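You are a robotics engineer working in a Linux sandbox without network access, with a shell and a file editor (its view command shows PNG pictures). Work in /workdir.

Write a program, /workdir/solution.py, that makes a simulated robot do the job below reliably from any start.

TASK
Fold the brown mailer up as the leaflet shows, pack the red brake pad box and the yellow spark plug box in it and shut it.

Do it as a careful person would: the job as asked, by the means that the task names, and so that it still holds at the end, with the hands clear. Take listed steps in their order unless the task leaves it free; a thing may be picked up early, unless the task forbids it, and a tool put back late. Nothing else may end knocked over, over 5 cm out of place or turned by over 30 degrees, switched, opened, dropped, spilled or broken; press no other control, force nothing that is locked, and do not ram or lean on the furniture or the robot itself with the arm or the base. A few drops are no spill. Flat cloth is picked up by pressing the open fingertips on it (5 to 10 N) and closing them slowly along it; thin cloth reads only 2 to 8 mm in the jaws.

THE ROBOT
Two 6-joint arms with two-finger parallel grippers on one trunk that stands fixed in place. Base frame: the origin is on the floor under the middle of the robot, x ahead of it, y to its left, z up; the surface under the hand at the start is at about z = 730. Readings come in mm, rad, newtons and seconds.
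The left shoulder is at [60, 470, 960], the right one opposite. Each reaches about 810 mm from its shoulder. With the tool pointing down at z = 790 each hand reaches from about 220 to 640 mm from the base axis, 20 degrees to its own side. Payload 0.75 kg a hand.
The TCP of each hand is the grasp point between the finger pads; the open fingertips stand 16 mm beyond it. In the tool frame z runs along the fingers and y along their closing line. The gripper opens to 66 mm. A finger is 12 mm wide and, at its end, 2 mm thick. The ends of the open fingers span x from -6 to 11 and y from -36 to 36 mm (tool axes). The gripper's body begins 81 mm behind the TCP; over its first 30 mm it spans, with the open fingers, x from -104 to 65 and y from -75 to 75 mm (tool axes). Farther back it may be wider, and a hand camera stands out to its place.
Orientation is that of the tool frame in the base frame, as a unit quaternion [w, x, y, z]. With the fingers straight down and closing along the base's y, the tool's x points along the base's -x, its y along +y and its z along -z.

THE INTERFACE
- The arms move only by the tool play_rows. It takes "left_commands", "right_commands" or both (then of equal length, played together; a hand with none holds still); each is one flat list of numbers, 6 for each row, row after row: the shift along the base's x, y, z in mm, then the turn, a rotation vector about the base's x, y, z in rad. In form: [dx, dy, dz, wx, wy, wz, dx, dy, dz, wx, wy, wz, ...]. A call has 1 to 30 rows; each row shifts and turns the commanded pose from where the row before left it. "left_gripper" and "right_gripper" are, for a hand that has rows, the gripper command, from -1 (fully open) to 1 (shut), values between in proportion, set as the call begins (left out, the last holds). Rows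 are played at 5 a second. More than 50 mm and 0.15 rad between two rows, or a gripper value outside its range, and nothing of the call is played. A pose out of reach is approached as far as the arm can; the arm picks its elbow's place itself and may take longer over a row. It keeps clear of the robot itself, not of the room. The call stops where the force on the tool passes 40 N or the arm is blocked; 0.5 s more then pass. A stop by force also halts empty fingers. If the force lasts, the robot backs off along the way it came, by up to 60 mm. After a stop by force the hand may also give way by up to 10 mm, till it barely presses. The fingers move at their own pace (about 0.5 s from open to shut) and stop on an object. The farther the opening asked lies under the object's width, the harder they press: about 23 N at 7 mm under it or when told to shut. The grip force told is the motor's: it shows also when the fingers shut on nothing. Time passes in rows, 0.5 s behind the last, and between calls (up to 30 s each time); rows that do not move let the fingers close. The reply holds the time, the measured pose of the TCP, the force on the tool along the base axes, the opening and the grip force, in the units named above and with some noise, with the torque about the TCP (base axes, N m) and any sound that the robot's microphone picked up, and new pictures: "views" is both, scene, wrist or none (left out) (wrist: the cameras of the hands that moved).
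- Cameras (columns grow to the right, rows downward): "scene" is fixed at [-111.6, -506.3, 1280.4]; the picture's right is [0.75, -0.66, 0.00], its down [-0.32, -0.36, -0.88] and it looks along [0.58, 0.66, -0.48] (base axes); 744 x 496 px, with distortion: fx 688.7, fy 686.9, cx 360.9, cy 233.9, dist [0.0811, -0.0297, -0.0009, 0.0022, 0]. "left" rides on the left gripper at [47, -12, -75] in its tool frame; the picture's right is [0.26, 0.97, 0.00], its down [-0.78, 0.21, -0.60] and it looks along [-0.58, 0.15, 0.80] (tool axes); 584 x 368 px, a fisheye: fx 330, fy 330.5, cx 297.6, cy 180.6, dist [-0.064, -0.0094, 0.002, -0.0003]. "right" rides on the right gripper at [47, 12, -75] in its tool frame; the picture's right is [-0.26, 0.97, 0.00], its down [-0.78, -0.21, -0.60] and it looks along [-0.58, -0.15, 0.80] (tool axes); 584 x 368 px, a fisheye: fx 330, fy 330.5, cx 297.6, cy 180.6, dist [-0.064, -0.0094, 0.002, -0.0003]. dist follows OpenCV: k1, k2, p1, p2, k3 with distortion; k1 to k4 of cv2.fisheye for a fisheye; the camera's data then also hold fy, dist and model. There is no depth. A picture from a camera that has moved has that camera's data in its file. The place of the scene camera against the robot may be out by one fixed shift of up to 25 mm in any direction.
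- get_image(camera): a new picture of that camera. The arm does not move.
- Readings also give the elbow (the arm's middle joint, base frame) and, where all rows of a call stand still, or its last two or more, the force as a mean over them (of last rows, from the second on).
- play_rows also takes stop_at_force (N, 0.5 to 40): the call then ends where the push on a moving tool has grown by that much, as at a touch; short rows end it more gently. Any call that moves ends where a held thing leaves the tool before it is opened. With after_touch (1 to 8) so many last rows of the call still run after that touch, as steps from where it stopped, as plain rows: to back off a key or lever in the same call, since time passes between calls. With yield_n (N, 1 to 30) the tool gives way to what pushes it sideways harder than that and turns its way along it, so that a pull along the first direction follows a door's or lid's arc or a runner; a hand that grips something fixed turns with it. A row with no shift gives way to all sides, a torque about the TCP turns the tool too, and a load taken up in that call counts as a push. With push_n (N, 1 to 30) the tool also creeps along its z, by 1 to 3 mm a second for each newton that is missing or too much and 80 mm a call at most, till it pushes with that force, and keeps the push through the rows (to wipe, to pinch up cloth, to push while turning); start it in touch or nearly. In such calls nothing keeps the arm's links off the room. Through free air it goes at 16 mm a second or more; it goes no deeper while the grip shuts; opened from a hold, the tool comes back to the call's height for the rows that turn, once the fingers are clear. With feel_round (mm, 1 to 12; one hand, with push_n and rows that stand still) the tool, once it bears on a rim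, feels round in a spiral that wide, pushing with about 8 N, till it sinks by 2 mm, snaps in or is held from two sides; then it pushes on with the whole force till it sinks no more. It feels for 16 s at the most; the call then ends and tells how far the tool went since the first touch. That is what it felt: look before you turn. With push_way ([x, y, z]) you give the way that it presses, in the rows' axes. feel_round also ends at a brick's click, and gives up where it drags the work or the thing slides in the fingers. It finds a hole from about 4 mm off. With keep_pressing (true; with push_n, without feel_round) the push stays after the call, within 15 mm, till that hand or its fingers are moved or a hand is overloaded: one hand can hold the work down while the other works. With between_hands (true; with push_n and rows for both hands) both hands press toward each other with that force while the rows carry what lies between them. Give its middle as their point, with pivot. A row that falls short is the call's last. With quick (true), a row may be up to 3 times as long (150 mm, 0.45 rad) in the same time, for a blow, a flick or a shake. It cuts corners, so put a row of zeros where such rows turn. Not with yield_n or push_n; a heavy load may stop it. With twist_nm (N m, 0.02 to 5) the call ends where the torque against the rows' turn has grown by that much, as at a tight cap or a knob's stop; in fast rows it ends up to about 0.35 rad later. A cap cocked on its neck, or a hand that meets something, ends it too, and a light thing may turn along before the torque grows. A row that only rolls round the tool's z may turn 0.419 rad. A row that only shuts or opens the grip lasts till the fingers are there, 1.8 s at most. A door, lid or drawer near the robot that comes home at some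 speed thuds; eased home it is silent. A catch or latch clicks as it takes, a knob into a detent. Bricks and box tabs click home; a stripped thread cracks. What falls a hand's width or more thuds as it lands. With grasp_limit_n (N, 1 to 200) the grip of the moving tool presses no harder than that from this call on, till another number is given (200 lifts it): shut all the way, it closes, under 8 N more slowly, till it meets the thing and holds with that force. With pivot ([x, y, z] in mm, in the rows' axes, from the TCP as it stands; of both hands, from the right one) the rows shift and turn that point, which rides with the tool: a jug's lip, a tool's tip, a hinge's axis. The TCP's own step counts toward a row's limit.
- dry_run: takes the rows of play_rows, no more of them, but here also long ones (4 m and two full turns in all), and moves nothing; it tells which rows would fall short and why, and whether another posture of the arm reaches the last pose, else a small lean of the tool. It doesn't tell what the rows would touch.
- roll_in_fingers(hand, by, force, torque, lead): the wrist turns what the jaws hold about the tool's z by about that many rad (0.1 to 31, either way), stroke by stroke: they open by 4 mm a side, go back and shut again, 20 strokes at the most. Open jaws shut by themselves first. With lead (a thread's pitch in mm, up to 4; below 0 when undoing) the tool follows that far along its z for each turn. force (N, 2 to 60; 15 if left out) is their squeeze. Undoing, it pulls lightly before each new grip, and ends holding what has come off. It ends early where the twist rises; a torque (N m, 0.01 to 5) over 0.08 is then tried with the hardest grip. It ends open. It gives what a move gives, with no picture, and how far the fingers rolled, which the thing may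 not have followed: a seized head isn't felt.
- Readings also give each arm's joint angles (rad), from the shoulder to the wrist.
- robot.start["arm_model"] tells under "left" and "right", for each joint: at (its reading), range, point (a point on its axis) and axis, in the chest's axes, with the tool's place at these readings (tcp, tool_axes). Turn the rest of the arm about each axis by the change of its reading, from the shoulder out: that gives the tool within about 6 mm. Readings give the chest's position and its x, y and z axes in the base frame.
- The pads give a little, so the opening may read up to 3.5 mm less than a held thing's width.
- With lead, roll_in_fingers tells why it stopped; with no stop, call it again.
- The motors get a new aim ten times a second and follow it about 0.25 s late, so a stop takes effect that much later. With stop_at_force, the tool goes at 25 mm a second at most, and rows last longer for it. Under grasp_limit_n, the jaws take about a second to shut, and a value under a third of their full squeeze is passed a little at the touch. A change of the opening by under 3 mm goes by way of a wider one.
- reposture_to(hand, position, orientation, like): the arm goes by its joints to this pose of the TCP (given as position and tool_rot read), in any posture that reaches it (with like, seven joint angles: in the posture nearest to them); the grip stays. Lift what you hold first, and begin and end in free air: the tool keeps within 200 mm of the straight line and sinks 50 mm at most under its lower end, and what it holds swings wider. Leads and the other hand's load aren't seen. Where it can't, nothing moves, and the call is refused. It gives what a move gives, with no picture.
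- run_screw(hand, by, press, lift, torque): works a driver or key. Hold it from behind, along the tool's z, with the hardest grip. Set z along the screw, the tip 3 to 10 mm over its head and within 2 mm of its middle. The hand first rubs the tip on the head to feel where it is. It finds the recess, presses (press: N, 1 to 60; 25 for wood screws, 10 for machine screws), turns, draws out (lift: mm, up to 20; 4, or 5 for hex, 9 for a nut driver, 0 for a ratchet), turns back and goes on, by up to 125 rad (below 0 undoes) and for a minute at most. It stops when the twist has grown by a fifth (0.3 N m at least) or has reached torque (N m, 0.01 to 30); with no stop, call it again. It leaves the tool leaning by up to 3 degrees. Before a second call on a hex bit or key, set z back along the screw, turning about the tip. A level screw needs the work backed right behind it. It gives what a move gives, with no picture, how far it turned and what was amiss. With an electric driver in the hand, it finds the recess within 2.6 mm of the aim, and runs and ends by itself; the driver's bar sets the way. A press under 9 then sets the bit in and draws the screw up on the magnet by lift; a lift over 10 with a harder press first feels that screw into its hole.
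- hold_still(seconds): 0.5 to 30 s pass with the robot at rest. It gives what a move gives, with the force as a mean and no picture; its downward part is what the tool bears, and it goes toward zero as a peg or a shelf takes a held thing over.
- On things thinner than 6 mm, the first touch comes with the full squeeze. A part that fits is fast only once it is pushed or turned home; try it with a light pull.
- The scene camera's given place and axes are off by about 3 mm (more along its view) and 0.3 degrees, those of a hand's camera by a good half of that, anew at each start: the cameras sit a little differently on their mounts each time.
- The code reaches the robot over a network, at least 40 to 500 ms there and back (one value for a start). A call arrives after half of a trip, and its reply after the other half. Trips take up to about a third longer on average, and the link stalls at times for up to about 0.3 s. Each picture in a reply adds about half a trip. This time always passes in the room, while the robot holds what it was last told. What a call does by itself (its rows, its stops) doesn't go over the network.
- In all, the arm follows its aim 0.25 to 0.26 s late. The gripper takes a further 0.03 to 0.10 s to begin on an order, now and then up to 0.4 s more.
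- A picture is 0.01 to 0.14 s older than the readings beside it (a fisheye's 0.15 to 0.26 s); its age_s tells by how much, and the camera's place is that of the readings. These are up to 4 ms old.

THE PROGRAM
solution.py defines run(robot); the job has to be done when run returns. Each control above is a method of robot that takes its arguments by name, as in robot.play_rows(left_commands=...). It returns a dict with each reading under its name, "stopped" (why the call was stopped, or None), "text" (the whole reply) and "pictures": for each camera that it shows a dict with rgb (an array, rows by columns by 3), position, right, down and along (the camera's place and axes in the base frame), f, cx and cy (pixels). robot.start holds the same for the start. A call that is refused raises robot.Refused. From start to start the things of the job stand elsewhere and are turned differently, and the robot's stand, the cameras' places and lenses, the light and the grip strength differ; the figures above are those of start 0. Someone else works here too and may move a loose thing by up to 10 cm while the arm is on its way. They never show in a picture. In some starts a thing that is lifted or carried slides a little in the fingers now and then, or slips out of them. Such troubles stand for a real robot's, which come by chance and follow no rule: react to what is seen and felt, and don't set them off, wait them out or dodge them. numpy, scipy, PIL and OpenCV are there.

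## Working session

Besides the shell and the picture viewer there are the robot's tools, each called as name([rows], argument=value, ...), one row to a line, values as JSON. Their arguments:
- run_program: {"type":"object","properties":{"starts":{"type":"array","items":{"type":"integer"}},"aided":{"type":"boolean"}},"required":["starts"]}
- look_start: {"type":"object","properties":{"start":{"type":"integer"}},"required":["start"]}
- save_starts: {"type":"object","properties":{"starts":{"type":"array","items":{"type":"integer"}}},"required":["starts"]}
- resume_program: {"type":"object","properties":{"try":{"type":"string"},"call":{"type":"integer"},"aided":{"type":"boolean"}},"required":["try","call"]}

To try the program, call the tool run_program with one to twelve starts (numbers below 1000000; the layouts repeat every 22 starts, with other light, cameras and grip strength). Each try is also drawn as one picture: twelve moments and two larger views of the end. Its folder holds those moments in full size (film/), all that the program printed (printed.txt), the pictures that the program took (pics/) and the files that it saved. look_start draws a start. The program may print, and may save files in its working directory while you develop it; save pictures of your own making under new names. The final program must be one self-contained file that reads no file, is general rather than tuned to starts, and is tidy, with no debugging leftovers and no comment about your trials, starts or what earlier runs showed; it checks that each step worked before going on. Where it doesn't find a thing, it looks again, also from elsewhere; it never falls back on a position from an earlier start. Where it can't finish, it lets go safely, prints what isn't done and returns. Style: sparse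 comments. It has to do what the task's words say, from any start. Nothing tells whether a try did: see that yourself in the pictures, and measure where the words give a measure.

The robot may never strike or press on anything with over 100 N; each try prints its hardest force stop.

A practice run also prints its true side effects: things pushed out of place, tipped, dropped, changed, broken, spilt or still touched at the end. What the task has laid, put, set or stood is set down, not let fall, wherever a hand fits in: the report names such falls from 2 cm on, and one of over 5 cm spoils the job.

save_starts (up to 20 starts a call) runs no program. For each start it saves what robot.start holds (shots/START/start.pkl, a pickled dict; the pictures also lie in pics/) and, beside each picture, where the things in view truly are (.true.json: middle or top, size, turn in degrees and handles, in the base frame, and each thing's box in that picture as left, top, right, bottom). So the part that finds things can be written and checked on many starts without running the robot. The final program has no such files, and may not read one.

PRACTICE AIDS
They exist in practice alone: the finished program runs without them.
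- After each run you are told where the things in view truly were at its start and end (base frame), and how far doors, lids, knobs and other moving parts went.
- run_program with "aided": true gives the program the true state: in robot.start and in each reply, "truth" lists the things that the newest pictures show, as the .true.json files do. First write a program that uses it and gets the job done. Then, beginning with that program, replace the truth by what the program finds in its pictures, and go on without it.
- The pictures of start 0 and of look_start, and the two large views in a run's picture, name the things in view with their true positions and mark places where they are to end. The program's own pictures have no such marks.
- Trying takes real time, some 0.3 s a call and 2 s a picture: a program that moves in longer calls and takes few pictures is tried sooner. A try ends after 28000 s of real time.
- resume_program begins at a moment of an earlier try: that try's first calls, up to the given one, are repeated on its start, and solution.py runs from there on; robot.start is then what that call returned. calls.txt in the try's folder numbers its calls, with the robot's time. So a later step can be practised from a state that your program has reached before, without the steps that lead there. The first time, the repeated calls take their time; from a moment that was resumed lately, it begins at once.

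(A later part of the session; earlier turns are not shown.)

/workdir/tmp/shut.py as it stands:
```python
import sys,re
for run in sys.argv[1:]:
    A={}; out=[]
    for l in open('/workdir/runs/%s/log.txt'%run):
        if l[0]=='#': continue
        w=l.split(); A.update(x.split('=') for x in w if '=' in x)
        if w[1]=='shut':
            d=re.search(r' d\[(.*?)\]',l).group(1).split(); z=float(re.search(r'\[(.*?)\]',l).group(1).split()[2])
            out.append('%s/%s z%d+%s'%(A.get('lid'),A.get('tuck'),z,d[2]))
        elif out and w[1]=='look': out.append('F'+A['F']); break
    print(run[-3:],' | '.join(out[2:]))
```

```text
truly, parts that move: brown mailer front wall turns from 90 (shut) to 0 (open) degrees: 0 at the start, 0 to 139.8 on the way, 90.9 at the end; brown mailer left outer wall turns from 90 (shut) to 0 (open) degrees: -0 at the start, -0.2 to 90.5 on the way, 89.5 at the end; brown mailer left front ear turns from 90 (shut) to 0 (open) degrees: -0 at the start, -14.7 to 149.9 on the way, 89.5 at the end; brown mailer back wall turns from 90 (shut) to 0 (open) degrees: -0 at the start, -0 to 139.8 on the way, 89.7 at the end; brown mailer left wall top turns from 90 (shut) to 0 (open) degrees: -0 at the start, -0.2 to 97.5 on the way, 93.5 at the end; brown mailer left back ear turns from 90 (shut) to 0 (open) degrees: 0 at the start, -13.8 to 152.7 on the way, 89.4 at the end; brown mailer right inner wall turns from 90 (shut) to 0 (open) degrees: -0 at the start, -0 to 109.3 on the way, 85.2 at the end; brown mailer right front ear turns from 90 (shut) to 0 (open) degrees: -0 at the start, -10.9 to 152.1 on the way, 89.5 at the end
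left side wall: injected

start 157: the program ran to its end; ended at 1034 s after 339 calls; force stops 0; side effects: none; picture: runs/063_start157/film.png
truly, at the start (base frame, mm): brown mailer middle [323.0, -30.0, 731.0], turned -67.0 degrees; red brake pad box middle [560.0, -139.0, 741.0], turned -157.0 degrees; brown mailer inside top [327.0, -28.0, 733.0], turned -67.0 degrees; yellow spark plug box middle [463.0, -170.0, 741.0], turned -171.0 degrees; round orange lens middle [405.0, -300.0, 754.0], turned -90.0 degrees; round orange lens middle [305.0, -300.0, 754.0], turned -90.0 degrees; brown mailer left back ear middle [352.0, 105.0, 731.0], turned to 0.0 degrees (shut 90.0, open 0.0); brown mailer left outer wall middle [275.0, 83.0, 731.0], turned to -0.0 degrees (shut 90.0, open 0.0); brown mailer back wall middle [397.0, 2.0, 731.0], turned to -0.0 degrees (shut 90.0, open 0.0); brown mailer left wall top middle [263.0, 113.0, 731.0], turned to -0.0 degrees (shut 90.0, open 0.0); brown mailer left lid wing middle [430.0, 127.0, 731.0], turned to 0.0 degrees (shut 90.0, open 0.0); blue jet kit box middle [287.0, -232.0, 739.0], turned -84.0 degrees; brown mailer left inner wall middle [250.0, 142.0, 731.0], turned to -0.0 degrees (shut 90.0, open 0.0); brown mailer lid middle [470.0, 32.0, 731.0], turned to -0.0 degrees (shut 90.0, open 0.0); chrome reflector bowl middle [370.0, -385.0, 741.0], turned -90.0 degrees; brown mailer right inner wall middle [395.0, -201.0, 731.0], turned to -0.0 degrees (shut 90.0, open 0.0)
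truly, at the end (base frame, mm): brown mailer right wall top middle [348.0, -54.0, 789.0], turned to 94.0 degrees (shut 90.0, open 0.0); brown mailer left wall top middle [364.0, 126.0, 789.0], turned to 92.4 degrees (shut 90.0, open 0.0); brown mailer right outer wall middle [348.0, -57.0, 761.0], turned to 89.5 degrees (shut 90.0, open 0.0); brown mailer left outer wall middle [364.0, 129.0, 761.0], turned to 89.5 degrees (shut 90.0, open 0.0); brown mailer right lid wing middle [352.0, -45.0, 766.0], turned to 91.4 degrees (shut 90.0, open 0.0); brown mailer left lid wing middle [366.0, 117.0, 766.0], turned to 91.9 degrees (shut 90.0, open 0.0); brown mailer right inner wall middle [348.0, -50.0, 761.0], turned to 85.2 degrees (shut 90.0, open 0.0); brown mailer left inner wall middle [364.0, 122.0, 761.0], turned to 86.9 degrees (shut 90.0, open 0.0); blue jet kit box middle [287.0, -232.0, 739.0], turned -84.0 degrees; brown mailer lid middle [358.0, 36.0, 787.0], turned to 93.3 degrees (shut 90.0, open 0.0); round orange lens middle [305.0, -300.0, 754.0], turned -90.0 degrees; brown mailer front wall middle [305.0, 41.0, 760.0], turned to 91.2 degrees (shut 90.0, open 0.0); brown mailer tuck flap middle [308.0, 41.0, 759.0], turned to 86.1 degrees (shut 90.0, open 0.0); round orange lens middle [405.0, -300.0, 754.0], turned -90.0 degrees; brown mailer back wall middle [408.0, 32.0, 761.0], turned to 89.4 degrees (shut 90.0, open 0.0); chrome reflector bowl middle [370.0, -385.0, 741.0], turned -90.0 degrees
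truly, parts that move: brown mailer left back ear turns from 90 (shut) to 0 (open) degrees: 0 at the start, -14.7 to 151.5 on the way, 89.4 at the end; brown mailer left outer wall turns from 90 (shut) to 0 (open) degrees: -0 at the start, -0 to 90.4 on the way, 89.5 at the end; brown mailer back wall turns from 90 (shut) to 0 (open) degrees: -0 at the start, -0 to 140.4 on the way, 89.4 at the end; brown mailer left wall top turns from 90 (shut) to 0 (open) degrees: -0 at the start, -0.1 to 97 on the way, 92.4 at the end; brown mailer left lid wing turns from 90 (shut) to 0 (open) degrees: 0 at the start, -1.1 to 155.2 on the way, 91.9 at the end; brown mailer left inner wall turns from 90 (shut) to 0 (open) degrees: -0 at the start, -0 to 109.5 on the way, 86.9 at the end; brown mailer lid turns from 90 (shut) to 0 (open) degrees: -0 at the start, -4.6 to 93.3 on the way, 93.3 at the end; brown mailer right inner wall turns from 90 (shut) to 0 (open) degrees: -0 at the start, -0.1 to 109.9 on the way, 85.2 at the end

start 159: the program ran to its end; ended at 1015 s after 335 calls; force stops 0; side effects: none; picture: runs/063_start159/film.png
truly, at the start (base frame, mm): brown mailer middle [373.0, 16.0, 731.0], turned -99.0 degrees; red brake pad box middle [581.0, -272.0, 741.0], turned -174.0 degrees; brown mailer inside top [377.0, 15.0, 733.0], turned -99.0 degrees; yellow spark plug box middle [513.0, -260.0, 741.0], turned 8.0 degrees; round orange lens middle [455.0, -350.0, 754.0], turned -90.0 degrees; round orange lens middle [355.0, -350.0, 754.0], turned -90.0 degrees; blue jet kit box middle [433.0, -234.0, 739.0], turned -92.0 degrees; brown mailer front wall middle [294.0, 29.0, 731.0], turned to 0.0 degrees (shut 90.0, open 0.0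); brown mailer left front ear middle [313.0, 139.0, 731.0], turned to -0.0 degrees (shut 90.0, open 0.0); brown mailer left outer wall middle [393.0, 137.0, 731.0], turned to -0.0 degrees (shut 90.0, open 0.0); chrome reflector bowl middle [420.0, -435.0, 741.0], turned -90.0 degrees; brown mailer left wall top middle [398.0, 168.0, 731.0], turned to -0.0 degrees (shut 90.0, open 0.0); brown mailer back wall middle [453.0, 3.0, 731.0], turned to -0.0 degrees (shut 90.0, open 0.0); brown mailer left back ear middle [470.0, 114.0, 731.0], turned to 0.0 degrees (shut 90.0, open 0.0); large white bulb middle [330.0, -467.0, 757.0], turned -90.0 degrees; brown mailer left inner wall middle [404.0, 199.0, 731.0], turned to -0.0 degrees (shut 90.0, open 0.0)
truly, at the end (base frame, mm): brown mailer right wall top middle [363.0, -55.0, 789.0], turned to 93.9 degrees (shut 90.0, open 0.0); brown mailer left wall top middle [376.0, 125.0, 789.0], turned to 92.9 degrees (shut 90.0, open 0.0); brown mailer right outer wall middle [363.0, -58.0, 761.0], turned to 89.5 degrees (shut 90.0, open 0.0); brown mailer right lid wing middle [365.0, -47.0, 766.0], turned to 88.9 degrees (shut 90.0, open 0.0); brown mailer left outer wall middle [376.0, 129.0, 761.0], turned to 89.5 degrees (shut 90.0, open 0.0); brown mailer left lid wing middle [377.0, 117.0, 766.0], turned to 90.6 degrees (shut 90.0, open 0.0); brown mailer right inner wall middle [364.0, -51.0, 761.0], turned to 85.4 degrees (shut 90.0, open 0.0); brown mailer left inner wall middle [376.0, 122.0, 761.0], turned to 86.4 degrees (shut 90.0, open 0.0); brown mailer lid middle [370.0, 35.0, 787.0], turned to 91.7 degrees (shut 90.0, open 0.0); blue jet kit box middle [433.0, -234.0, 739.0], turned -92.0 degrees; brown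 mailer front wall middle [318.0, 39.0, 760.0], turned to 89.5 degrees (shut 90.0, open 0.0); brown mailer tuck flap middle [321.0, 39.0, 759.0], turned to 87.9 degrees (shut 90.0, open 0.0); brown mailer back wall middle [421.0, 32.0, 761.0], turned to 91.0 degrees (shut 90.0, open 0.0); round orange lens middle [355.0, -350.0, 754.0], turned -90.0 degrees; round orange lens middle [455.0, -350.0, 754.0], turned -90.0 degrees; chrome reflector bowl middle [420.0, -435.0, 741.0], turned -90.0 degrees
truly, parts that move: brown mailer front wall turns from 90 (shut) to 0 (open) degrees: 0 at the start, 0 to 141.1 on the way, 89.5 at the end; brown mailer left front ear turns from 90 (shut) to 0 (open) degrees: -0 at the start, -15.2 to 156.5 on the way, 89.4 at the end; brown mailer left outer wall turns from 90 (shut) to 0 (open) degrees: -0 at the start, -0.2 to 90.5 on the way, 89.5 at the end; brown mailer left wall top turns from 90 (shut) to 0 (open) degrees: -0 at the start, -1.6 to 98.5 on the way, 92.9 at the end; brown mailer back wall turns from 90 (shut) to 0 (open) degrees: -0 at the start, -0 to 141.5 on the way, 91 at the end; brown mailer left back ear turns from 90 (shut) to 0 (open) degrees: 0 at the start, -15.2 to 146.9 on the way, 89.5 at the end; brown mailer left inner wall turns from 90 (shut) to 0 (open) degrees: -0 at the start, -1.6 to 109.6 on the way, 86.4 at the end; brown mailer right inner wall turns from 90 (shut) to 0 (open) degrees: -0 at the start, -0 to 109.9 on the way, 85.4 at the end

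start 161: the program ran to its end; ended at 1013 s after 354 calls; force stops 0; side effects: none; picture: runs/063_start161/film.png
truly, at the start (base frame, mm): brown mailer middle [352.0, 57.0, 731.0], turned -106.0 degrees; red brake pad box middle [576.0, -151.0, 741.0], turned -166.0 degrees; brown mailer inside top [356.0, 56.0, 733.0], turned -106.0 degrees; yellow spark plug box middle [377.0, -223.0, 741.0], turned -118.0 degrees; round orange lens middle [405.0, -300.0, 754.0], turned -90.0 degrees; round orange lens middle [305.0, -300.0, 754.0], turned -90.0 degrees; brown mailer left front ear middle [308.0, 187.0, 731.0], turned to -0.0 degrees (shut 90.0, open 0.0); blue jet kit box middle [262.0, -205.0, 739.0], turned -110.0 degrees; brown mailer right inner wall middle [300.0, -122.0, 731.0], turned to -0.0 degrees (shut 90.0, open 0.0); brown mailer left outer wall middle [387.0, 174.0, 731.0], turned to -0.0 degrees (shut 90.0, open 0.0); brown mailer front wall middle [275.0, 79.0, 731.0], turned to 0.0 degrees (shut 90.0, open 0.0); brown mailer right back ear middle [396.0, -73.0, 731.0], turned to 0.0 degrees (shut 90.0, open 0.0); brown mailer right wall top middle [308.0, -92.0, 731.0], turned to -0.0 degrees (shut 90.0, open 0.0); brown mailer left wall top middle [396.0, 205.0, 731.0], turned to -0.0 degrees (shut 90.0, open 0.0); brown mailer right outer wall middle [318.0, -61.0, 731.0], turned to -0.0 degrees (shut 90.0, open 0.0); brown mailer right lid wing middle [476.0, -87.0, 731.0], turned to 0.0 degrees (shut 90.0, open 0.0)
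truly, at the end (base frame, mm): brown mailer right wall top middle [349.0, -59.0, 789.0], turned to 93.8 degrees (shut 90.0, open 0.0); brown mailer left wall top middle [388.0, 118.0, 789.0], turned to 93.2 degrees (shut 90.0, open 0.0); brown mailer right outer wall middle [348.0, -62.0, 761.0], turned to 89.5 degrees (shut 90.0, open 0.0); brown mailer right lid wing middle [353.0, -50.0, 766.0], turned to 93.3 degrees (shut 90.0, open 0.0); brown mailer left outer wall middle [389.0, 121.0, 761.0], turned to 89.5 degrees (shut 90.0, open 0.0); brown mailer right inner wall middle [350.0, -55.0, 761.0], turned to 85.5 degrees (shut 90.0, open 0.0); brown mailer left lid wing middle [388.0, 109.0, 766.0], turned to 91.3 degrees (shut 90.0, open 0.0); brown mailer left inner wall middle [387.0, 114.0, 761.0], turned to 86.1 degrees (shut 90.0, open 0.0); blue jet kit box middle [262.0, -205.0, 739.0], turned -110.0 degrees; brown mailer lid middle [370.0, 29.0, 787.0], turned to 92.5 degrees (shut 90.0, open 0.0); round orange lens middle [305.0, -300.0, 754.0], turned -90.0 degrees; brown mailer front wall middle [318.0, 41.0, 760.0], turned to 90.4 degrees (shut 90.0, open 0.0); brown mailer tuck flap middle [321.0, 40.0, 759.0], turned to 86.9 degrees (shut 90.0, open 0.0); round orange lens middle [405.0, -300.0, 754.0], turned -90.0 degrees; brown mailer back wall middle [419.0, 18.0, 761.0], turned to 90.1 degrees (shut 90.0, open 0.0); chrome reflector bowl middle [370.0, -385.0, 741.0], turned -90.0 degrees
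truly, parts that move: brown mailer left front ear turns from 90 (shut) to 0 (open) degrees: -0 at the start, -14.6 to 153.2 on the way, 89.4 at the end; brown mailer right inner wall turns from 90 (shut) to 0 (open) degrees: -0 at the start, -0.1 to 111.1 on the way, 85.5 at the end; brown mailer left outer wall turns from 90 (shut) to 0 (open) degrees: -0 at the start, -0.2 to 90.4 on the way, 89.5 at the end; brown mailer front wall turns from 90 (shut) to 0 (open) degrees: 0 at the start, 0 to 141.2 on the way, 90.4 at the end; brown mailer right back ear turns from 90 (shut) to 0 (open) degrees: 0 at the start, -1.2 to 121.5 on the way, 89.4 at the end; brown mailer right wall top turns from 90 (shut) to 0 (open) degrees: -0 at the start, -0.2 to 98.5 on the way, 93.8 at the end; brown mailer left wall top turns from 90 (shut) to 0 (open) degrees: -0 at the start, -0.9 to 98.3 on the way, 93.2 at the end; brown mailer right outer wall turns from 90 (shut) to 0 (open) degrees: -0 at the start, -0 to 90.4 on the way, 89.5 at the end
shutting the lid: the tuck has not gone in

start 162: the program ran to its end; ended at 995 s after 340 calls; force stops 0; side effects: none; picture: runs/063_start162/film.png
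truly, at the start (base frame, mm): brown mailer middle [373.0, 20.0, 731.0], turned -67.0 degrees; red brake pad box middle [546.0, -182.0, 741.0], turned -101.0 degrees; brown mailer inside top [377.0, 21.0, 733.0], turned -67.0 degrees; yellow spark plug box middle [381.0, -216.0, 741.0], turned -84.0 degrees; round orange lens middle [405.0, -300.0, 754.0], turned -90.0 degrees; round orange lens middle [305.0, -300.0, 754.0], turned -90.0 degrees; blue jet kit box middle [289.0, -208.0, 739.0], turned -69.0 degrees; chrome reflector bowl middle [370.0, -385.0, 741.0], turned -90.0 degrees; brown mailer left outer wall middle [326.0, 133.0, 731.0], turned to -0.0 degrees (shut 90.0, open 0.0); brown mailer right inner wall middle [445.0, -152.0, 731.0], turned to -0.0 degrees (shut 90.0, open 0.0); large white bulb middle [280.0, -417.0, 757.0], turned -90.0 degrees; brown mailer left wall top middle [313.0, 162.0, 731.0], turned to -0.0 degrees (shut 90.0, open 0.0); brown mailer left front ear middle [257.0, 92.0, 731.0], turned to -0.0 degrees (shut 90.0, open 0.0); brown mailer right front ear middle [344.0, -115.0, 731.0], turned to -0.0 degrees (shut 90.0, open 0.0); brown mailer left back ear middle [402.0, 154.0, 731.0], turned to 0.0 degrees (shut 90.0, open 0.0); brown mailer right wall top middle [433.0, -123.0, 731.0], turned to -0.0 degrees (shut 90.0, open 0.0)
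truly, at the end (base frame, mm): brown mailer right wall top middle [351.0, -57.0, 789.0], turned to 94.0 degrees (shut 90.0, open 0.0); brown mailer left wall top middle [373.0, 122.0, 789.0], turned to 92.9 degrees (shut 90.0, open 0.0); brown mailer right outer wall middle [351.0, -60.0, 761.0], turned to 89.5 degrees (shut 90.0, open 0.0); brown mailer right lid wing middle [353.0, -49.0, 766.0], turned to 88.9 degrees (shut 90.0, open 0.0); brown mailer right inner wall middle [352.0, -53.0, 761.0], turned to 85.3 degrees (shut 90.0, open 0.0); brown mailer left outer wall middle [373.0, 126.0, 761.0], turned to 89.5 degrees (shut 90.0, open 0.0); brown mailer left lid wing middle [373.0, 114.0, 766.0], turned to 90.7 degrees (shut 90.0, open 0.0); brown mailer left inner wall middle [372.0, 119.0, 761.0], turned to 86.4 degrees (shut 90.0, open 0.0); blue jet kit box middle [289.0, -208.0, 739.0], turned -69.0 degrees; brown mailer lid middle [363.0, 33.0, 787.0], turned to 91.8 degrees (shut 90.0, open 0.0); round orange lens middle [305.0, -300.0, 754.0], turned -90.0 degrees; brown mailer front wall middle [311.0, 39.0, 760.0], turned to 89.6 degrees (shut 90.0, open 0.0); brown mailer tuck flap middle [313.0, 39.0, 759.0], turned to 87.8 degrees (shut 90.0, open 0.0); round orange lens middle [405.0, -300.0, 754.0], turned -90.0 degrees; brown mailer back wall middle [413.0, 27.0, 761.0], turned to 90.9 degrees (shut 90.0, open 0.0); chrome reflector bowl middle [370.0, -385.0, 741.0], turned -90.0 degrees
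truly, parts that move: brown mailer left outer wall turns from 90 (shut) to 0 (open) degrees: -0 at the start, -0.5 to 90.4 on the way, 89.5 at the end; brown mailer right inner wall turns from 90 (shut) to 0 (open) degrees: -0 at the start, -0 to 108.5 on the way, 85.3 at the end; brown mailer left wall top turns from 90 (shut) to 0 (open) degrees: -0 at the start, -0.1 to 98.3 on the way, 92.9 at the end; brown mailer left front ear turns from 90 (shut) to 0 (open) degrees: -0 at the start, -14.9 to 150.9 on the way, 89.4 at the end; brown mailer right front ear turns from 90 (shut) to 0 (open) degrees: -0 at the start, -14 to 155 on the way, 89.4 at the end; brown mailer left back ear turns from 90 (shut) to 0 (open) degrees: 0 at the start, -15 to 143.1 on the way, 89.4 at the end; brown mailer right wall top turns from 90 (shut) to 0 (open) degrees: -0 at the start, -0 to 99 on the way, 94 at the end; brown mailer front wall turns from 90 (shut) to 0 (open) degrees: 0 at the start, 0 to 141.1 on the way, 89.6 at the end

start 164: the program ran to its end; ended at 1001 s after 378 calls; force stops 0; side effects: none; picture: runs/063_start164/film.png
truly, at the start (base frame, mm): brown mailer middle [343.0, 77.0, 731.0], turned -111.0 degrees; red brake pad box middle [505.0, -266.0, 741.0], turned -131.0 degrees; brown mailer inside top [346.0, 76.0, 733.0], turned -111.0 degrees; yellow spark plug box middle [483.0, -154.0, 741.0], turned -119.0 degrees; round orange lens middle [305.0, -300.0, 754.0], turned -90.0 degrees; round orange lens middle [405.0, -300.0, 754.0], turned -90.0 degrees; brown mailer front wall middle [268.0, 106.0, 731.0], turned to 0.0 degrees (shut 90.0, open 0.0); brown mailer back wall middle [418.0, 48.0, 731.0], turned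 to -0.0 degrees (shut 90.0, open 0.0); brown mailer left outer wall middle [386.0, 192.0, 731.0], turned to -0.0 degrees (shut 90.0, open 0.0); brown mailer left front ear middle [309.0, 211.0, 731.0], turned to -0.0 degrees (shut 90.0, open 0.0); blue jet kit box middle [381.0, -159.0, 739.0], turned -98.0 degrees; brown mailer left back ear middle [457.0, 154.0, 731.0], turned to 0.0 degrees (shut 90.0, open 0.0); brown mailer left wall top middle [398.0, 222.0, 731.0], turned to -0.0 degrees (shut 90.0, open 0.0); brown mailer right outer wall middle [299.0, -37.0, 731.0], turned to -0.0 degrees (shut 90.0, open 0.0); brown mailer right front ear middle [229.0, 1.0, 731.0], turned to -0.0 degrees (shut 90.0, open 0.0); brown mailer left inner wall middle [409.0, 251.0, 731.0], turned to -0.0 degrees (shut 90.0, open 0.0)
truly, at the end (base frame, mm): brown mailer middle [375.0, 18.0, 731.0], turned -96.0 degrees; red brake pad box middle [369.0, -27.0, 744.0], turned -95.0 degrees; brown mailer inside top [379.0, 18.0, 733.0], turned -96.0 degrees; yellow spark plug box middle [373.0, 55.0, 744.0], turned 170.0 degrees; brown mailer left lid wing middle [383.0, 98.0, 810.0], turned to 93.8 degrees (shut 90.0, open 0.0); brown mailer right lid wing middle [366.0, -63.0, 810.0], turned to 91.7 degrees (shut 90.0, open 0.0); brown mailer left wall top middle [384.0, 108.0, 789.0], turned to 92.9 degrees (shut 90.0, open 0.0); brown mailer right wall top middle [365.0, -71.0, 789.0], turned to 93.9 degrees (shut 90.0, open 0.0); brown mailer tuck flap middle [333.0, 23.0, 848.0], turned to 74.9 degrees (shut 90.0, open 0.0); brown mailer left front ear middle [353.0, 111.0, 761.0], turned to 89.4 degrees (shut 90.0, open 0.0); brown mailer left outer wall middle [385.0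, 111.0, 761.0], turned to 89.5 degrees (shut 90.0, open 0.0); brown mailer right outer wall middle [365.0, -75.0, 761.0], turned to 89.5 degrees (shut 90.0, open 0.0); brown mailer right inner wall middle [366.0, -68.0, 761.0], turned to 85.3 degrees (shut 90.0, open 0.0); blue jet kit box middle [381.0, -159.0, 739.0], turned -98.0 degrees; brown mailer lid middle [390.0, 17.0, 825.0], turned to 43.5 degrees (shut 90.0, open 0.0); round orange lens middle [305.0, -300.0, 754.0], turned -90.0 degrees
truly, parts that move: brown mailer front wall turns from 90 (shut) to 0 (open) degrees: 0 at the start, 0 to 139.8 on the way, 84.8 at the end; brown mailer back wall turns from 90 (shut) to 0 (open) degrees: -0 at the start, -0 to 139.2 on the way, 91.2 at the end; brown mailer left outer wall turns from 90 (shut) to 0 (open) degrees: -0 at the start, -0.3 to 90.7 on the way, 89.5 at the end; brown mailer left front ear turns from 90 (shut) to 0 (open) degrees: -0 at the start, -15 to 158.5 on the way, 89.4 at the end; brown mailer left back ear turns from 90 (shut) to 0 (open) degrees: 0 at the start, -12.8 to 150.9 on the way, 89.5 at the end; brown mailer left wall top turns from 90 (shut) to 0 (open) degrees: -0 at the start, -0.3 to 97.3 on the way, 92.9 at the end; brown mailer right outer wall turns from 90 (shut) to 0 (open) degrees: -0 at the start, -0 to 90.4 on the way, 89.5 at the end; brown mailer right front ear turns from 90 (shut) to 0 (open) degrees: -0 at the start, -10.9 to 145.7 on the way, 89.4 at the end
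shutting the lid: the tuck has not gone in
shutting the lid: the tuck has not gone in
shutting the lid: the tuck has not gone in
shutting the lid: the tuck has not gone in
trouble shutting the lid not done 379

start 166: the program ran to its end; ended at 940 s after 327 calls; force stops 0; side effects: none; picture: runs/063_start166/film.png
truly, at the start (base frame, mm): brown mailer middle [328.0, -27.0, 731.0], turned -87.0 degrees; red brake pad box middle [493.0, -239.0, 741.0], turned 5.0 degrees; brown mailer inside top [332.0, -27.0, 733.0], turned -87.0 degrees; yellow spark plug box middle [530.0, -318.0, 741.0], turned -104.0 degrees; blue jet kit box middle [321.0, -304.0, 739.0], turned -75.0 degrees; round orange lens middle [305.0, -400.0, 754.0], turned -90.0 degrees; round orange lens middle [405.0, -400.0, 754.0], turned -90.0 degrees; brown mailer right inner wall middle [336.0, -214.0, 731.0], turned to -0.0 degrees (shut 90.0, open 0.0); brown mailer right wall top middle [335.0, -182.0, 731.0], turned to -0.0 degrees (shut 90.0, open 0.0); brown mailer right outer wall middle [333.0, -150.0, 731.0], turned to -0.0 degrees (shut 90.0, open 0.0); brown mailer front wall middle [247.0, -31.0, 731.0], turned to 0.0 degrees (shut 90.0, open 0.0); brown mailer right back ear middle [412.0, -136.0, 731.0], turned to 0.0 degrees (shut 90.0, open 0.0); brown mailer left front ear middle [243.0, 81.0, 731.0], turned to -0.0 degrees (shut 90.0, open 0.0); brown mailer right front ear middle [254.0, -143.0, 731.0], turned to -0.0 degrees (shut 90.0, open 0.0); chrome reflector bowl middle [370.0, -485.0, 741.0], turned -90.0 degrees; brown mailer left outer wall middle [322.0, 95.0, 731.0], turned to -0.0 degrees (shut 90.0, open 0.0)
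truly, at the end (base frame, mm): brown mailer right wall top middle [357.0, -56.0, 789.0], turned to 94.0 degrees (shut 90.0, open 0.0); brown mailer left wall top middle [366.0, 124.0, 789.0], turned to 93.5 degrees (shut 90.0, open 0.0); brown mailer right outer wall middle [357.0, -60.0, 761.0], turned to 89.5 degrees (shut 90.0, open 0.0); brown mailer right lid wing middle [361.0, -48.0, 766.0], turned to 92.0 degrees (shut 90.0, open 0.0); brown mailer left outer wall middle [366.0, 127.0, 761.0], turned to 89.5 degrees (shut 90.0, open 0.0); brown mailer left lid wing middle [368.0, 116.0, 766.0], turned to 90.1 degrees (shut 90.0, open 0.0); brown mailer right inner wall middle [358.0, -53.0, 761.0], turned to 85.2 degrees (shut 90.0, open 0.0); brown mailer left inner wall middle [365.0, 120.0, 761.0], turned to 85.8 degrees (shut 90.0, open 0.0); brown mailer lid middle [364.0, 34.0, 787.0], turned to 93.2 degrees (shut 90.0, open 0.0); brown mailer front wall middle [311.0, 36.0, 760.0], turned to 91.1 degrees (shut 90.0, open 0.0); brown mailer tuck flap middle [314.0, 36.0, 759.0], turned to 86.2 degrees (shut 90.0, open 0.0); blue jet kit box middle [321.0, -304.0, 739.0], turned -75.0 degrees; brown mailer back wall middle [413.0, 31.0, 761.0], turned to 89.5 degrees (shut 90.0, open 0.0); round orange lens middle [305.0, -400.0, 754.0], turned -90.0 degrees; round orange lens middle [405.0, -400.0, 754.0], turned -90.0 degrees; chrome reflector bowl middle [370.0, -485.0, 741.0], turned -90.0 degrees
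truly, parts that move: brown mailer right inner wall turns from 90 (shut) to 0 (open) degrees: -0 at the start, -0.2 to 109.9 on the way, 85.2 at the end; brown mailer right wall top turns from 90 (shut) to 0 (open) degrees: -0 at the start, -0.2 to 98.5 on the way, 94 at the end; brown mailer right outer wall turns from 90 (shut) to 0 (open) degrees: -0 at the start, -0 to 90.4 on the way, 89.5 at the end; brown mailer front wall turns from 90 (shut) to 0 (open) degrees: 0 at the start, 0 to 141 on the way, 91.1 at the end; brown mailer right back ear turns from 90 (shut) to 0 (open) degrees: 0 at the start, -1.2 to 145.3 on the way, 89.4 at the end; brown mailer left front ear turns from 90 (shut) to 0 (open) degrees: -0 at the start, -14.4 to 160.3 on the way, 89.5 at the end; brown mailer right front ear turns from 90 (shut) to 0 (open) degrees: -0 at the start, -13.8 to 150.3 on the way, 89.5 at the end; brown mailer left outer wall turns from 90 (shut) to 0 (open) degrees: -0 at the start, -0 to 90.4 on the way, 89.5 at the end

start 167: the program ran to its end; ended at 502 s after 159 calls; force stops 0; side effects: none; picture: runs/063_start167/film.png
truly, at the start (base frame, mm): brown mailer middle [335.0, 69.0, 731.0], turned -78.0 degrees; red brake pad box middle [509.0, -175.0, 741.0], turned -54.0 degrees; brown mailer inside top [339.0, 70.0, 733.0], turned -78.0 degrees; yellow spark plug box middle [380.0, -236.0, 741.0], turned -89.0 degrees; round orange lens middle [405.0, -300.0, 754.0], turned -90.0 degrees; round orange lens middle [305.0, -300.0, 754.0], turned -90.0 degrees; chrome reflector bowl middle [370.0, -385.0, 741.0], turned -90.0 degrees; brown mailer front wall middle [256.0, 53.0, 731.0], turned to 0.0 degrees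 (shut 90.0, open 0.0); large white bulb middle [280.0, -417.0, 757.0], turned -90.0 degrees; brown mailer right inner wall middle [373.0, -113.0, 731.0], turned to -0.0 degrees (shut 90.0, open 0.0); brown mailer left front ear middle [235.0, 164.0, 731.0], turned to -0.0 degrees (shut 90.0, open 0.0); black lamp housing middle [485.0, -435.0, 744.0], turned -90.0 degrees; red reflector button middle [360.0, -457.0, 737.0], turned -90.0 degrees; brown mailer left outer wall middle [310.0, 189.0, 731.0], turned to -0.0 degrees (shut 90.0, open 0.0); brown mailer right front ear middle [280.0, -57.0, 731.0], turned to -0.0 degrees (shut 90.0, open 0.0); brown mailer back wall middle [414.0, 86.0, 731.0], turned to -0.0 degrees (shut 90.0, open 0.0)
truly, at the end (base frame, mm): brown mailer middle [376.0, 35.0, 731.0], turned -89.0 degrees; red brake pad box middle [509.0, -175.0, 741.0], turned -54.0 degrees; brown mailer inside top [380.0, 35.0, 733.0], turned -89.0 degrees; yellow spark plug box middle [380.0, -236.0, 741.0], turned -89.0 degrees; brown mailer left lid wing middle [433.0, 139.0, 840.0], turned to 0.1 degrees (shut 90.0, open 0.0); brown mailer right lid wing middle [436.0, -67.0, 840.0], turned to -0.0 degrees (shut 90.0, open 0.0); brown mailer right wall top middle [378.0, -55.0, 791.0], turned to 70.4 degrees (shut 90.0, open 0.0); brown mailer left front ear middle [343.0, 125.0, 761.0], turned to 90.6 degrees (shut 90.0, open 0.0); brown mailer tuck flap middle [439.0, 36.0, 914.0], turned to -0.0 degrees (shut 90.0, open 0.0); brown mailer right front ear middle [346.0, -55.0, 761.0], turned to 89.4 degrees (shut 90.0, open 0.0); brown mailer right outer wall middle [378.0, -58.0, 761.0], turned to 89.7 degrees (shut 90.0, open 0.0); brown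 mailer right inner wall middle [378.0, -50.0, 764.0], turned to 107.0 degrees (shut 90.0, open 0.0); brown mailer left back ear middle [406.0, 126.0, 760.0], turned to 87.9 degrees (shut 90.0, open 0.0); brown mailer right back ear middle [408.0, -54.0, 760.0], turned to 89.4 degrees (shut 90.0, open 0.0); brown mailer left inner wall middle [374.0, 222.0, 732.0], turned to 0.8 degrees (shut 90.0, open 0.0); brown mailer left wall top middle [374.0, 190.0, 732.0], turned to 0.7 degrees (shut 90.0, open 0.0)
truly, parts that move: brown mailer front wall turns from 90 (shut) to 0 (open) degrees: 0 at the start, 0 to 141.3 on the way, 84.4 at the end; brown mailer right inner wall turns from 90 (shut) to 0 (open) degrees: -0 at the start, -0 to 109.3 on the way, 107 at the end; brown mailer left front ear turns from 90 (shut) to 0 (open) degrees: -0 at the start, -14.9 to 152.4 on the way, 90.6 at the end; brown mailer left outer wall turns from 90 (shut) to 0 (open) degrees: -0 at the start, -0.1 to 7.7 on the way, -0.1 at the end; brown mailer right front ear turns from 90 (shut) to 0 (open) degrees: -0 at the start, -14.4 to 150.1 on the way, 89.4 at the end; brown mailer back wall turns from 90 (shut) to 0 (open) degrees: -0 at the start, -0 to 141.3 on the way, 86.3 at the end; brown mailer right wall top turns from 90 (shut) to 0 (open) degrees: -0 at the start, -0 to 97.9 on the way, 70.4 at the end; brown mailer right outer wall turns from 90 (shut) to 0 (open) degrees: -0 at the start, -0.1 to 90.4 on the way, 89.7 at the end
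right side wall: injected
trouble right side wall not done 160

start 168: the program ran to its end; ended at 993 s after 332 calls; force stops 0; side effects: none; picture: runs/063_start168/film.png
truly, at the start (base frame, mm): brown mailer middle [358.0, -12.0, 731.0], turned -85.0 degrees; red brake pad box middle [581.0, -228.0, 741.0], turned -62.0 degrees; brown mailer inside top [362.0, -12.0, 733.0], turned -85.0 degrees; yellow spark plug box middle [470.0, -263.0, 741.0], turned 36.0 degrees; round orange lens middle [355.0, -350.0, 754.0], turned -90.0 degrees; round orange lens middle [455.0, -350.0, 754.0], turned -90.0 degrees; blue jet kit box middle [333.0, -276.0, 739.0], turned -87.0 degrees; chrome reflector bowl middle [420.0, -435.0, 741.0], turned -90.0 degrees; large white bulb middle [330.0, -467.0, 757.0], turned -90.0 degrees; brown mailer right inner wall middle [375.0, -198.0, 731.0], turned to -0.0 degrees (shut 90.0, open 0.0); brown mailer left outer wall middle [347.0, 110.0, 731.0], turned to -0.0 degrees (shut 90.0, open 0.0); brown mailer front wall middle [278.0, -19.0, 731.0], turned to 0.0 degrees (shut 90.0, open 0.0); brown mailer back wall middle [438.0, -5.0, 731.0], turned to -0.0 degrees (shut 90.0, open 0.0); brown mailer right wall top middle [372.0, -166.0, 731.0], turned to -0.0 degrees (shut 90.0, open 0.0); brown mailer left front ear middle [269.0, 93.0, 731.0], turned to -0.0 degrees (shut 90.0, open 0.0); brown mailer left back ear middle [426.0, 107.0, 731.0], turned to 0.0 degrees (shut 90.0, open 0.0)
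truly, at the end (base frame, mm): brown mailer left wall top middle [376.0, 117.0, 789.0], turned to 93.6 degrees (shut 90.0, open 0.0); brown mailer right wall top middle [360.0, -62.0, 789.0], turned to 94.1 degrees (shut 90.0, open 0.0); brown mailer left outer wall middle [376.0, 121.0, 761.0], turned to 89.5 degrees (shut 90.0, open 0.0); brown mailer left lid wing middle [377.0, 109.0, 766.0], turned to 88.9 degrees (shut 90.0, open 0.0); brown mailer right outer wall middle [360.0, -66.0, 761.0], turned to 89.5 degrees (shut 90.0, open 0.0); brown mailer right lid wing middle [362.0, -53.0, 766.0], turned to 93.3 degrees (shut 90.0, open 0.0); brown mailer left inner wall middle [376.0, 114.0, 761.0], turned to 85.7 degrees (shut 90.0, open 0.0); brown mailer right inner wall middle [360.0, -59.0, 761.0], turned to 85.1 degrees (shut 90.0, open 0.0); brown mailer lid middle [368.0, 27.0, 787.0], turned to 91.6 degrees (shut 90.0, open 0.0); blue jet kit box middle [333.0, -276.0, 739.0], turned -87.0 degrees; brown mailer front wall middle [316.0, 32.0, 760.0], turned to 89.4 degrees (shut 90.0, open 0.0); brown mailer tuck flap middle [319.0, 32.0, 759.0], turned to 88.0 degrees (shut 90.0, open 0.0); brown mailer back wall middle [419.0, 23.0, 761.0], turned to 91.1 degrees (shut 90.0, open 0.0); round orange lens middle [355.0, -350.0, 754.0], turned -90.0 degrees; round orange lens middle [455.0, -350.0, 754.0], turned -90.0 degrees; chrome reflector bowl middle [420.0, -435.0, 741.0], turned -90.0 degrees
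truly, parts that move: brown mailer right inner wall turns from 90 (shut) to 0 (open) degrees: -0 at the start, -0 to 108.8 on the way, 85.1 at the end; brown mailer left outer wall turns from 90 (shut) to 0 (open) degrees: -0 at the start, -0 to 90.5 on the way, 89.5 at the end; brown mailer front wall turns from 90 (shut) to 0 (open) degrees: 0 at the start, 0 to 141 on the way, 89.4 at the end; brown mailer back wall turns from 90 (shut) to 0 (open) degrees: -0 at the start, -0 to 141.6 on the way, 91.1 at the end; brown mailer right wall top turns from 90 (shut) to 0 (open) degrees: -0 at the start, -0 to 98.6 on the way, 94.1 at the end; brown mailer left front ear turns from 90 (shut) to 0 (open) degrees: -0 at the start, -14.6 to 156.9 on the way, 89.4 at the end; brown mailer left back ear turns from 90 (shut) to 0 (open) degrees: 0 at the start, -15.5 to 149 on the way, 89.5 at the end; brown mailer right front ear turns from 90 (shut) to 0 (open) degrees: -0 at the start, -13.8 to 153.9 on the way, 89.4 at the end

start 173: the program ran to its end; ended at 984 s after 344 calls; force stops 0; side effects: none; picture: runs/063_start173/film.png
truly, at the start (base frame, mm): brown mailer middle [292.0, -18.0, 731.0], turned -108.0 degrees; red brake pad box middle [461.0, -256.0, 741.0], turned -98.0 degrees; brown mailer inside top [295.0, -19.0, 733.0], turned -108.0 degrees; yellow spark plug box middle [346.0, -253.0, 741.0], turned -89.0 degrees; round orange lens middle [355.0, -350.0, 754.0], turned -90.0 degrees; round orange lens middle [255.0, -350.0, 754.0], turned -90.0 degrees; chrome reflector bowl middle [320.0, -435.0, 741.0], turned -90.0 degrees; blue jet kit box middle [249.0, -268.0, 739.0], turned -83.0 degrees; large white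 bulb middle [230.0, -467.0, 757.0], turned -90.0 degrees; black lamp housing middle [435.0, -485.0, 744.0], turned -90.0 degrees; red reflector button middle [310.0, -507.0, 737.0], turned -90.0 degrees; brown mailer right lid wing middle [411.0, -166.0, 731.0], turned to 0.0 degrees (shut 90.0, open 0.0); brown mailer right inner wall middle [233.0, -195.0, 731.0], turned to -0.0 degrees (shut 90.0, open 0.0); brown mailer right back ear middle [332.0, -149.0, 731.0], turned to 0.0 degrees (shut 90.0, open 0.0); small orange bulb middle [230.0, -515.0, 754.0], turned -90.0 degrees; brown mailer left outer wall middle [330.0, 99.0, 731.0], turned to -0.0 degrees (shut 90.0, open 0.0)
truly, at the end (base frame, mm): brown mailer right wall top middle [359.0, -51.0, 789.0], turned to 93.1 degrees (shut 90.0, open 0.0); brown mailer left wall top middle [377.0, 129.0, 789.0], turned to 92.8 degrees (shut 90.0, open 0.0); brown mailer right outer wall middle [359.0, -54.0, 761.0], turned to 89.5 degrees (shut 90.0, open 0.0); brown mailer right lid wing middle [361.0, -43.0, 766.0], turned to 91.1 degrees (shut 90.0, open 0.0); brown mailer right inner wall middle [359.0, -47.0, 761.0], turned to 86.2 degrees (shut 90.0, open 0.0); brown mailer left outer wall middle [377.0, 132.0, 761.0], turned to 89.5 degrees (shut 90.0, open 0.0); brown mailer left lid wing middle [377.0, 120.0, 766.0], turned to 91.0 degrees (shut 90.0, open 0.0); brown mailer left inner wall middle [376.0, 125.0, 761.0], turned to 86.5 degrees (shut 90.0, open 0.0); brown mailer lid middle [368.0, 39.0, 787.0], turned to 91.5 degrees (shut 90.0, open 0.0); brown mailer front wall middle [316.0, 44.0, 760.0], turned to 89.3 degrees (shut 90.0, open 0.0); brown mailer tuck flap middle [319.0, 44.0,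 759.0], turned to 88.1 degrees (shut 90.0, open 0.0); blue jet kit box middle [249.0, -268.0, 739.0], turned -83.0 degrees; brown mailer back wall middle [418.0, 34.0, 761.0], turned to 91.2 degrees (shut 90.0, open 0.0); round orange lens middle [355.0, -350.0, 754.0], turned -90.0 degrees; round orange lens middle [255.0, -350.0, 754.0], turned -90.0 degrees; chrome reflector bowl middle [320.0, -435.0, 741.0], turned -90.0 degrees
truly, parts that move: brown mailer right lid wing turns from 90 (shut) to 0 (open) degrees: 0 at the start, -5.3 to 153.3 on the way, 91.1 at the end; brown mailer right inner wall turns from 90 (shut) to 0 (open) degrees: -0 at the start, -0 to 109.5 on the way, 86.2 at the end; brown mailer right back ear turns from 90 (shut) to 0 (open) degrees: 0 at the start, -1.2 to 148.1 on the way, 89.5 at the end; brown mailer left outer wall turns from 90 (shut) to 0 (open) degrees: -0 at the start, -0.1 to 90.6 on the way, 89.5 at the end; brown mailer right wall top turns from 90 (shut) to 0 (open) degrees: -0 at the start, -0 to 95.9 on the way, 93.1 at the end; brown mailer right outer wall turns from 90 (shut) to 0 (open) degrees: -0 at the start, -0 to 90.4 on the way, 89.5 at the end; brown mailer right front ear turns from 90 (shut) to 0 (open) degrees: -0 at the start, -12.9 to 151.1 on the way, 89.4 at the end; brown mailer back wall turns from 90 (shut) to 0 (open) degrees: -0 at the start, -0 to 141.2 on the way, 91.2 at the end
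```

```bash
cd /workdir; f() { grep "STEP 12" -B1 -A$2 runs/063_start$1/log.txt | grep -v " shoot \| look [lr]\|track\|relax\|withdraw" | sed 's/\.[0-9]*\([] ]\)/\1/g;s/\[ */[/g;s/  */ /g' | cut -c1-120; echo; }; f 155 19; f 164 40; python3 tmp/shut.py 063_start{154,156,157,159,161,162,166,168,173} | cut -c1-170
```

```text
# M [357 26 -1] err[-1 -0 0 ] F=86/85 B=91/91 lid=34/35
# STEP 12 shutting the lid
334 shut r [64 -57 44] d[-3 3 5] F[-9 -6 4] o0 g26 
335 shut r [60 -51 30] d[4 -1 -1] F[1 0 4] o0 g26 
336 shut l [-1 5 173] d[-1 2 2] F[-8 7 -1] o66 g0 
337 shut l [-13 -22 124 ] d[1 -2 0] F[-1 0 3] o66 g0 
338 shut l [-16 -22 114] d[-1 -2 0] F[8 -10 -2] o57 g0 lid=41 tuck=83
339 shut l [-18 -23 104] d[-4 -4 -1] F[6 -10 -2] o50 g0 lid=42 tuck=101
340 shut l [-19 -23 98 ] d[-4 -3 -1] F[4 -9 -2] o44 g0 lid=47 tuck=111
341 shut l [-22 -23 91] d[-2 -3 1] F[0 -1 4] o44 g2 lid=51
342 shut l [-25 -23 83] d[-1 -3 2] F[-2 8 4] o46 g1 lid=57 tuck=110
343 shut l [-30 -23 77 ] d[0 -3 2] F[-5 9 3] o46 g1 lid=65 rw=88 tuck=101
344 shut l [-31 -22 84 ] d[8 -2 16] F[-7 12 17] o50 g0 lid=73 tuck=99
# trouble the tuck has not gone in

# M [358 19 1] err[-0 -0 -0] F=86/85 B=91/91 lid=34/34
# STEP 12 shutting the lid
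308 shut r [65 -57 44] d[-3 4 5] F[-10 -6 4] o0 g18 
309 shut r [59 -54 32] d[3 -3 0] F[2 1 4] o0 g18 
310 shut l [1 4 174] d[-1 2 2] F[-8 8 -1] o66 g0 
# FAULT ('shut', 'l')
311 shut l [-11 -23 126 ] d[1 -3 1] F[0 1 3] o66 g0 
312 shut l [-20 -22 108 ] d[-2 -2 -3] F[8 -12 -3] o60 g0 lid=43 tuck=85
313 shut l [-25 -23 99] d[-1 -3 0] F[4 -9 -3] o57 g0 lid=48 tuck=91
# FAULT ('shut', 'l')
314 shut l [-27 -23 90] d[0 -3 1] F[2 -3 4] o62 g1 M366,20,732 1 t0 lid=52 tuck=94
315 shut l [-26 -24 84 ] d[1 -4 2] F[0 0 6] o51 g2 M364,20,731 1 t0 lid=60 tuck=99
316 shut l [-27 -24 84] d[2 -4 7] F[-2 3 13] o50 g4 
317 shut l [-27 -25 84] d[7 -6 17] F[-3 5 13] o49 g0 M364,18,731 1 t0 F=89 lid=73 tuck=75
# trouble the tuck has not gone in
# M [351 19 1] err[-1 -0 0] F=90/89 B=91/91 lid=41/40 tuck=76/74
325 shut r [66 -57 44] d[-1 3 4] F[-8 -5 4] o0 g18 
326 shut r [58 -51 31] d[3 -1 -1] F[1 0 3] o0 g18 
327 shut l [-12 0 171] d[-2 1 5] F[-7 9 -1] o66 g0 
328 shut l [-18 -21 116] d[2 -1 -1] F[-6 10 1] o66 g0 
329 shut l [-17 -22 112] d[-2 -2 -2] F[8 -11 -2] o58 g1 lid=44 tuck=83
330 shut l [-19 -23 104] d[-5 -3 -2] F[5 -11 -3] o50 g0 lid=51 tuck=97
331 shut l [-24 -23 96] d[-7 -3 -3] F[0 -3 0] o44 g1 M364,19,731 -1 t0 lid=57 tuck=104
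332 shut l [-26 -24 92] d[-5 -4 2] F[-1 -1 4] o44 g0 M365,19,731 -1 t0 lid=55 tuck=105
333 shut l [-28 -23 84] d[-2 -3 2] F[-3 10 3] o41 g2 lid=61 tuck=108
334 shut l [-30 -23 79] d[1 -3 4] F[-2 8 4] o42 g0 M364,19,731 -1 t0 F=86 lid=66 tuck=102
335 shut l [-33 -23 86] d[7 -2 18] F[-8 13 17] o49 g0 F=85 lid=73 tuck=99
# trouble the tuck has not gone in

154 35/73 z172+1 | 35/73 z125+2 | 42/83 z113+0 | 46/100 z104+-1 | 46/112 z98+0 | 53/113 z91+1 | 59/111 z82+1 | 67/102 z76+1 | 86/92 z71+4 | 91/88 z65+10 | 91/88 z65+10 | 
156 35/75 z172+0 | 35/75 z126+2 | 42/86 z111+-3 | 47/106 z103+-2 | 49/111 z96+-2 | 53/113 z90+0 | 62/113 z80+-1 | 68/102 z75+1 | 88/91 z70+2 | 91/88 z65+11 | 91/88 z65+10
157 35/72 z175+3 | 35/72 z125+1 | 41/85 z111+-2 | 44/100 z104+-2 | 49/119 z96+-2 | 52/112 z90+-1 | 60/112 z81+0 | 67/100 z75+0 | 86/92 z70+3 | 91/88 z64+8 | 91/88 z64+8 |
159 33/74 z175+3 | 33/74 z125+-1 | 40/87 z112+-1 | 44/101 z105+-1 | 49/110 z97+-1 | 52/112 z92+2 | 58/109 z83+2 | 68/102 z76+2 | 87/92 z72+5 | 91/88 z66+11 | 91/88 z66+11
161 36/73 z177+5 | 36/73 z121+-2 | 44/82 z110+-1 | 51/86 z98+-1 | 55/89 z89+0 | 60/89 z84+2 | 66/85 z78+2 | 82/54 z76+8 | F85
162 33/76 z174+2 | 33/76 z126+1 | 40/87 z110+-3 | 43/100 z104+-1 | 48/112 z96+-1 | 52/112 z89+-1 | 59/112 z81+0 | 67/101 z75+1 | 86/93 z71+4 | 91/88 z63+9 | 91/88 z63+9 |
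166 32/75 z175+2 | 32/75 z126+0 | 40/88 z111+-2 | 43/103 z104+-1 | 47/113 z97+0 | 51/113 z91+2 | 57/112 z84+3 | 65/102 z77+3 | 84/94 z72+5 | 91/88 z64+9 | 91/88 z64+9 | 9
168 33/73 z175+2 | 33/73 z129+2 | 40/88 z110+-4 | 44/100 z102+-3 | 48/112 z96+-2 | 53/111 z90+0 | 60/111 z82+1 | 68/100 z74+0 | 88/91 z69+2 | 91/88 z64+9 | 91/88 z64+9 | 
173 34/75 z173+1 | 34/75 z126+2 | 42/86 z112+-2 | 44/99 z104+-2 | 46/109 z98+0 | 54/112 z90+0 | 59/110 z82+1 | 66/100 z76+2 | 85/93 z72+4 | 91/88 z64+9 | 91/88 z64+9 | 91
```

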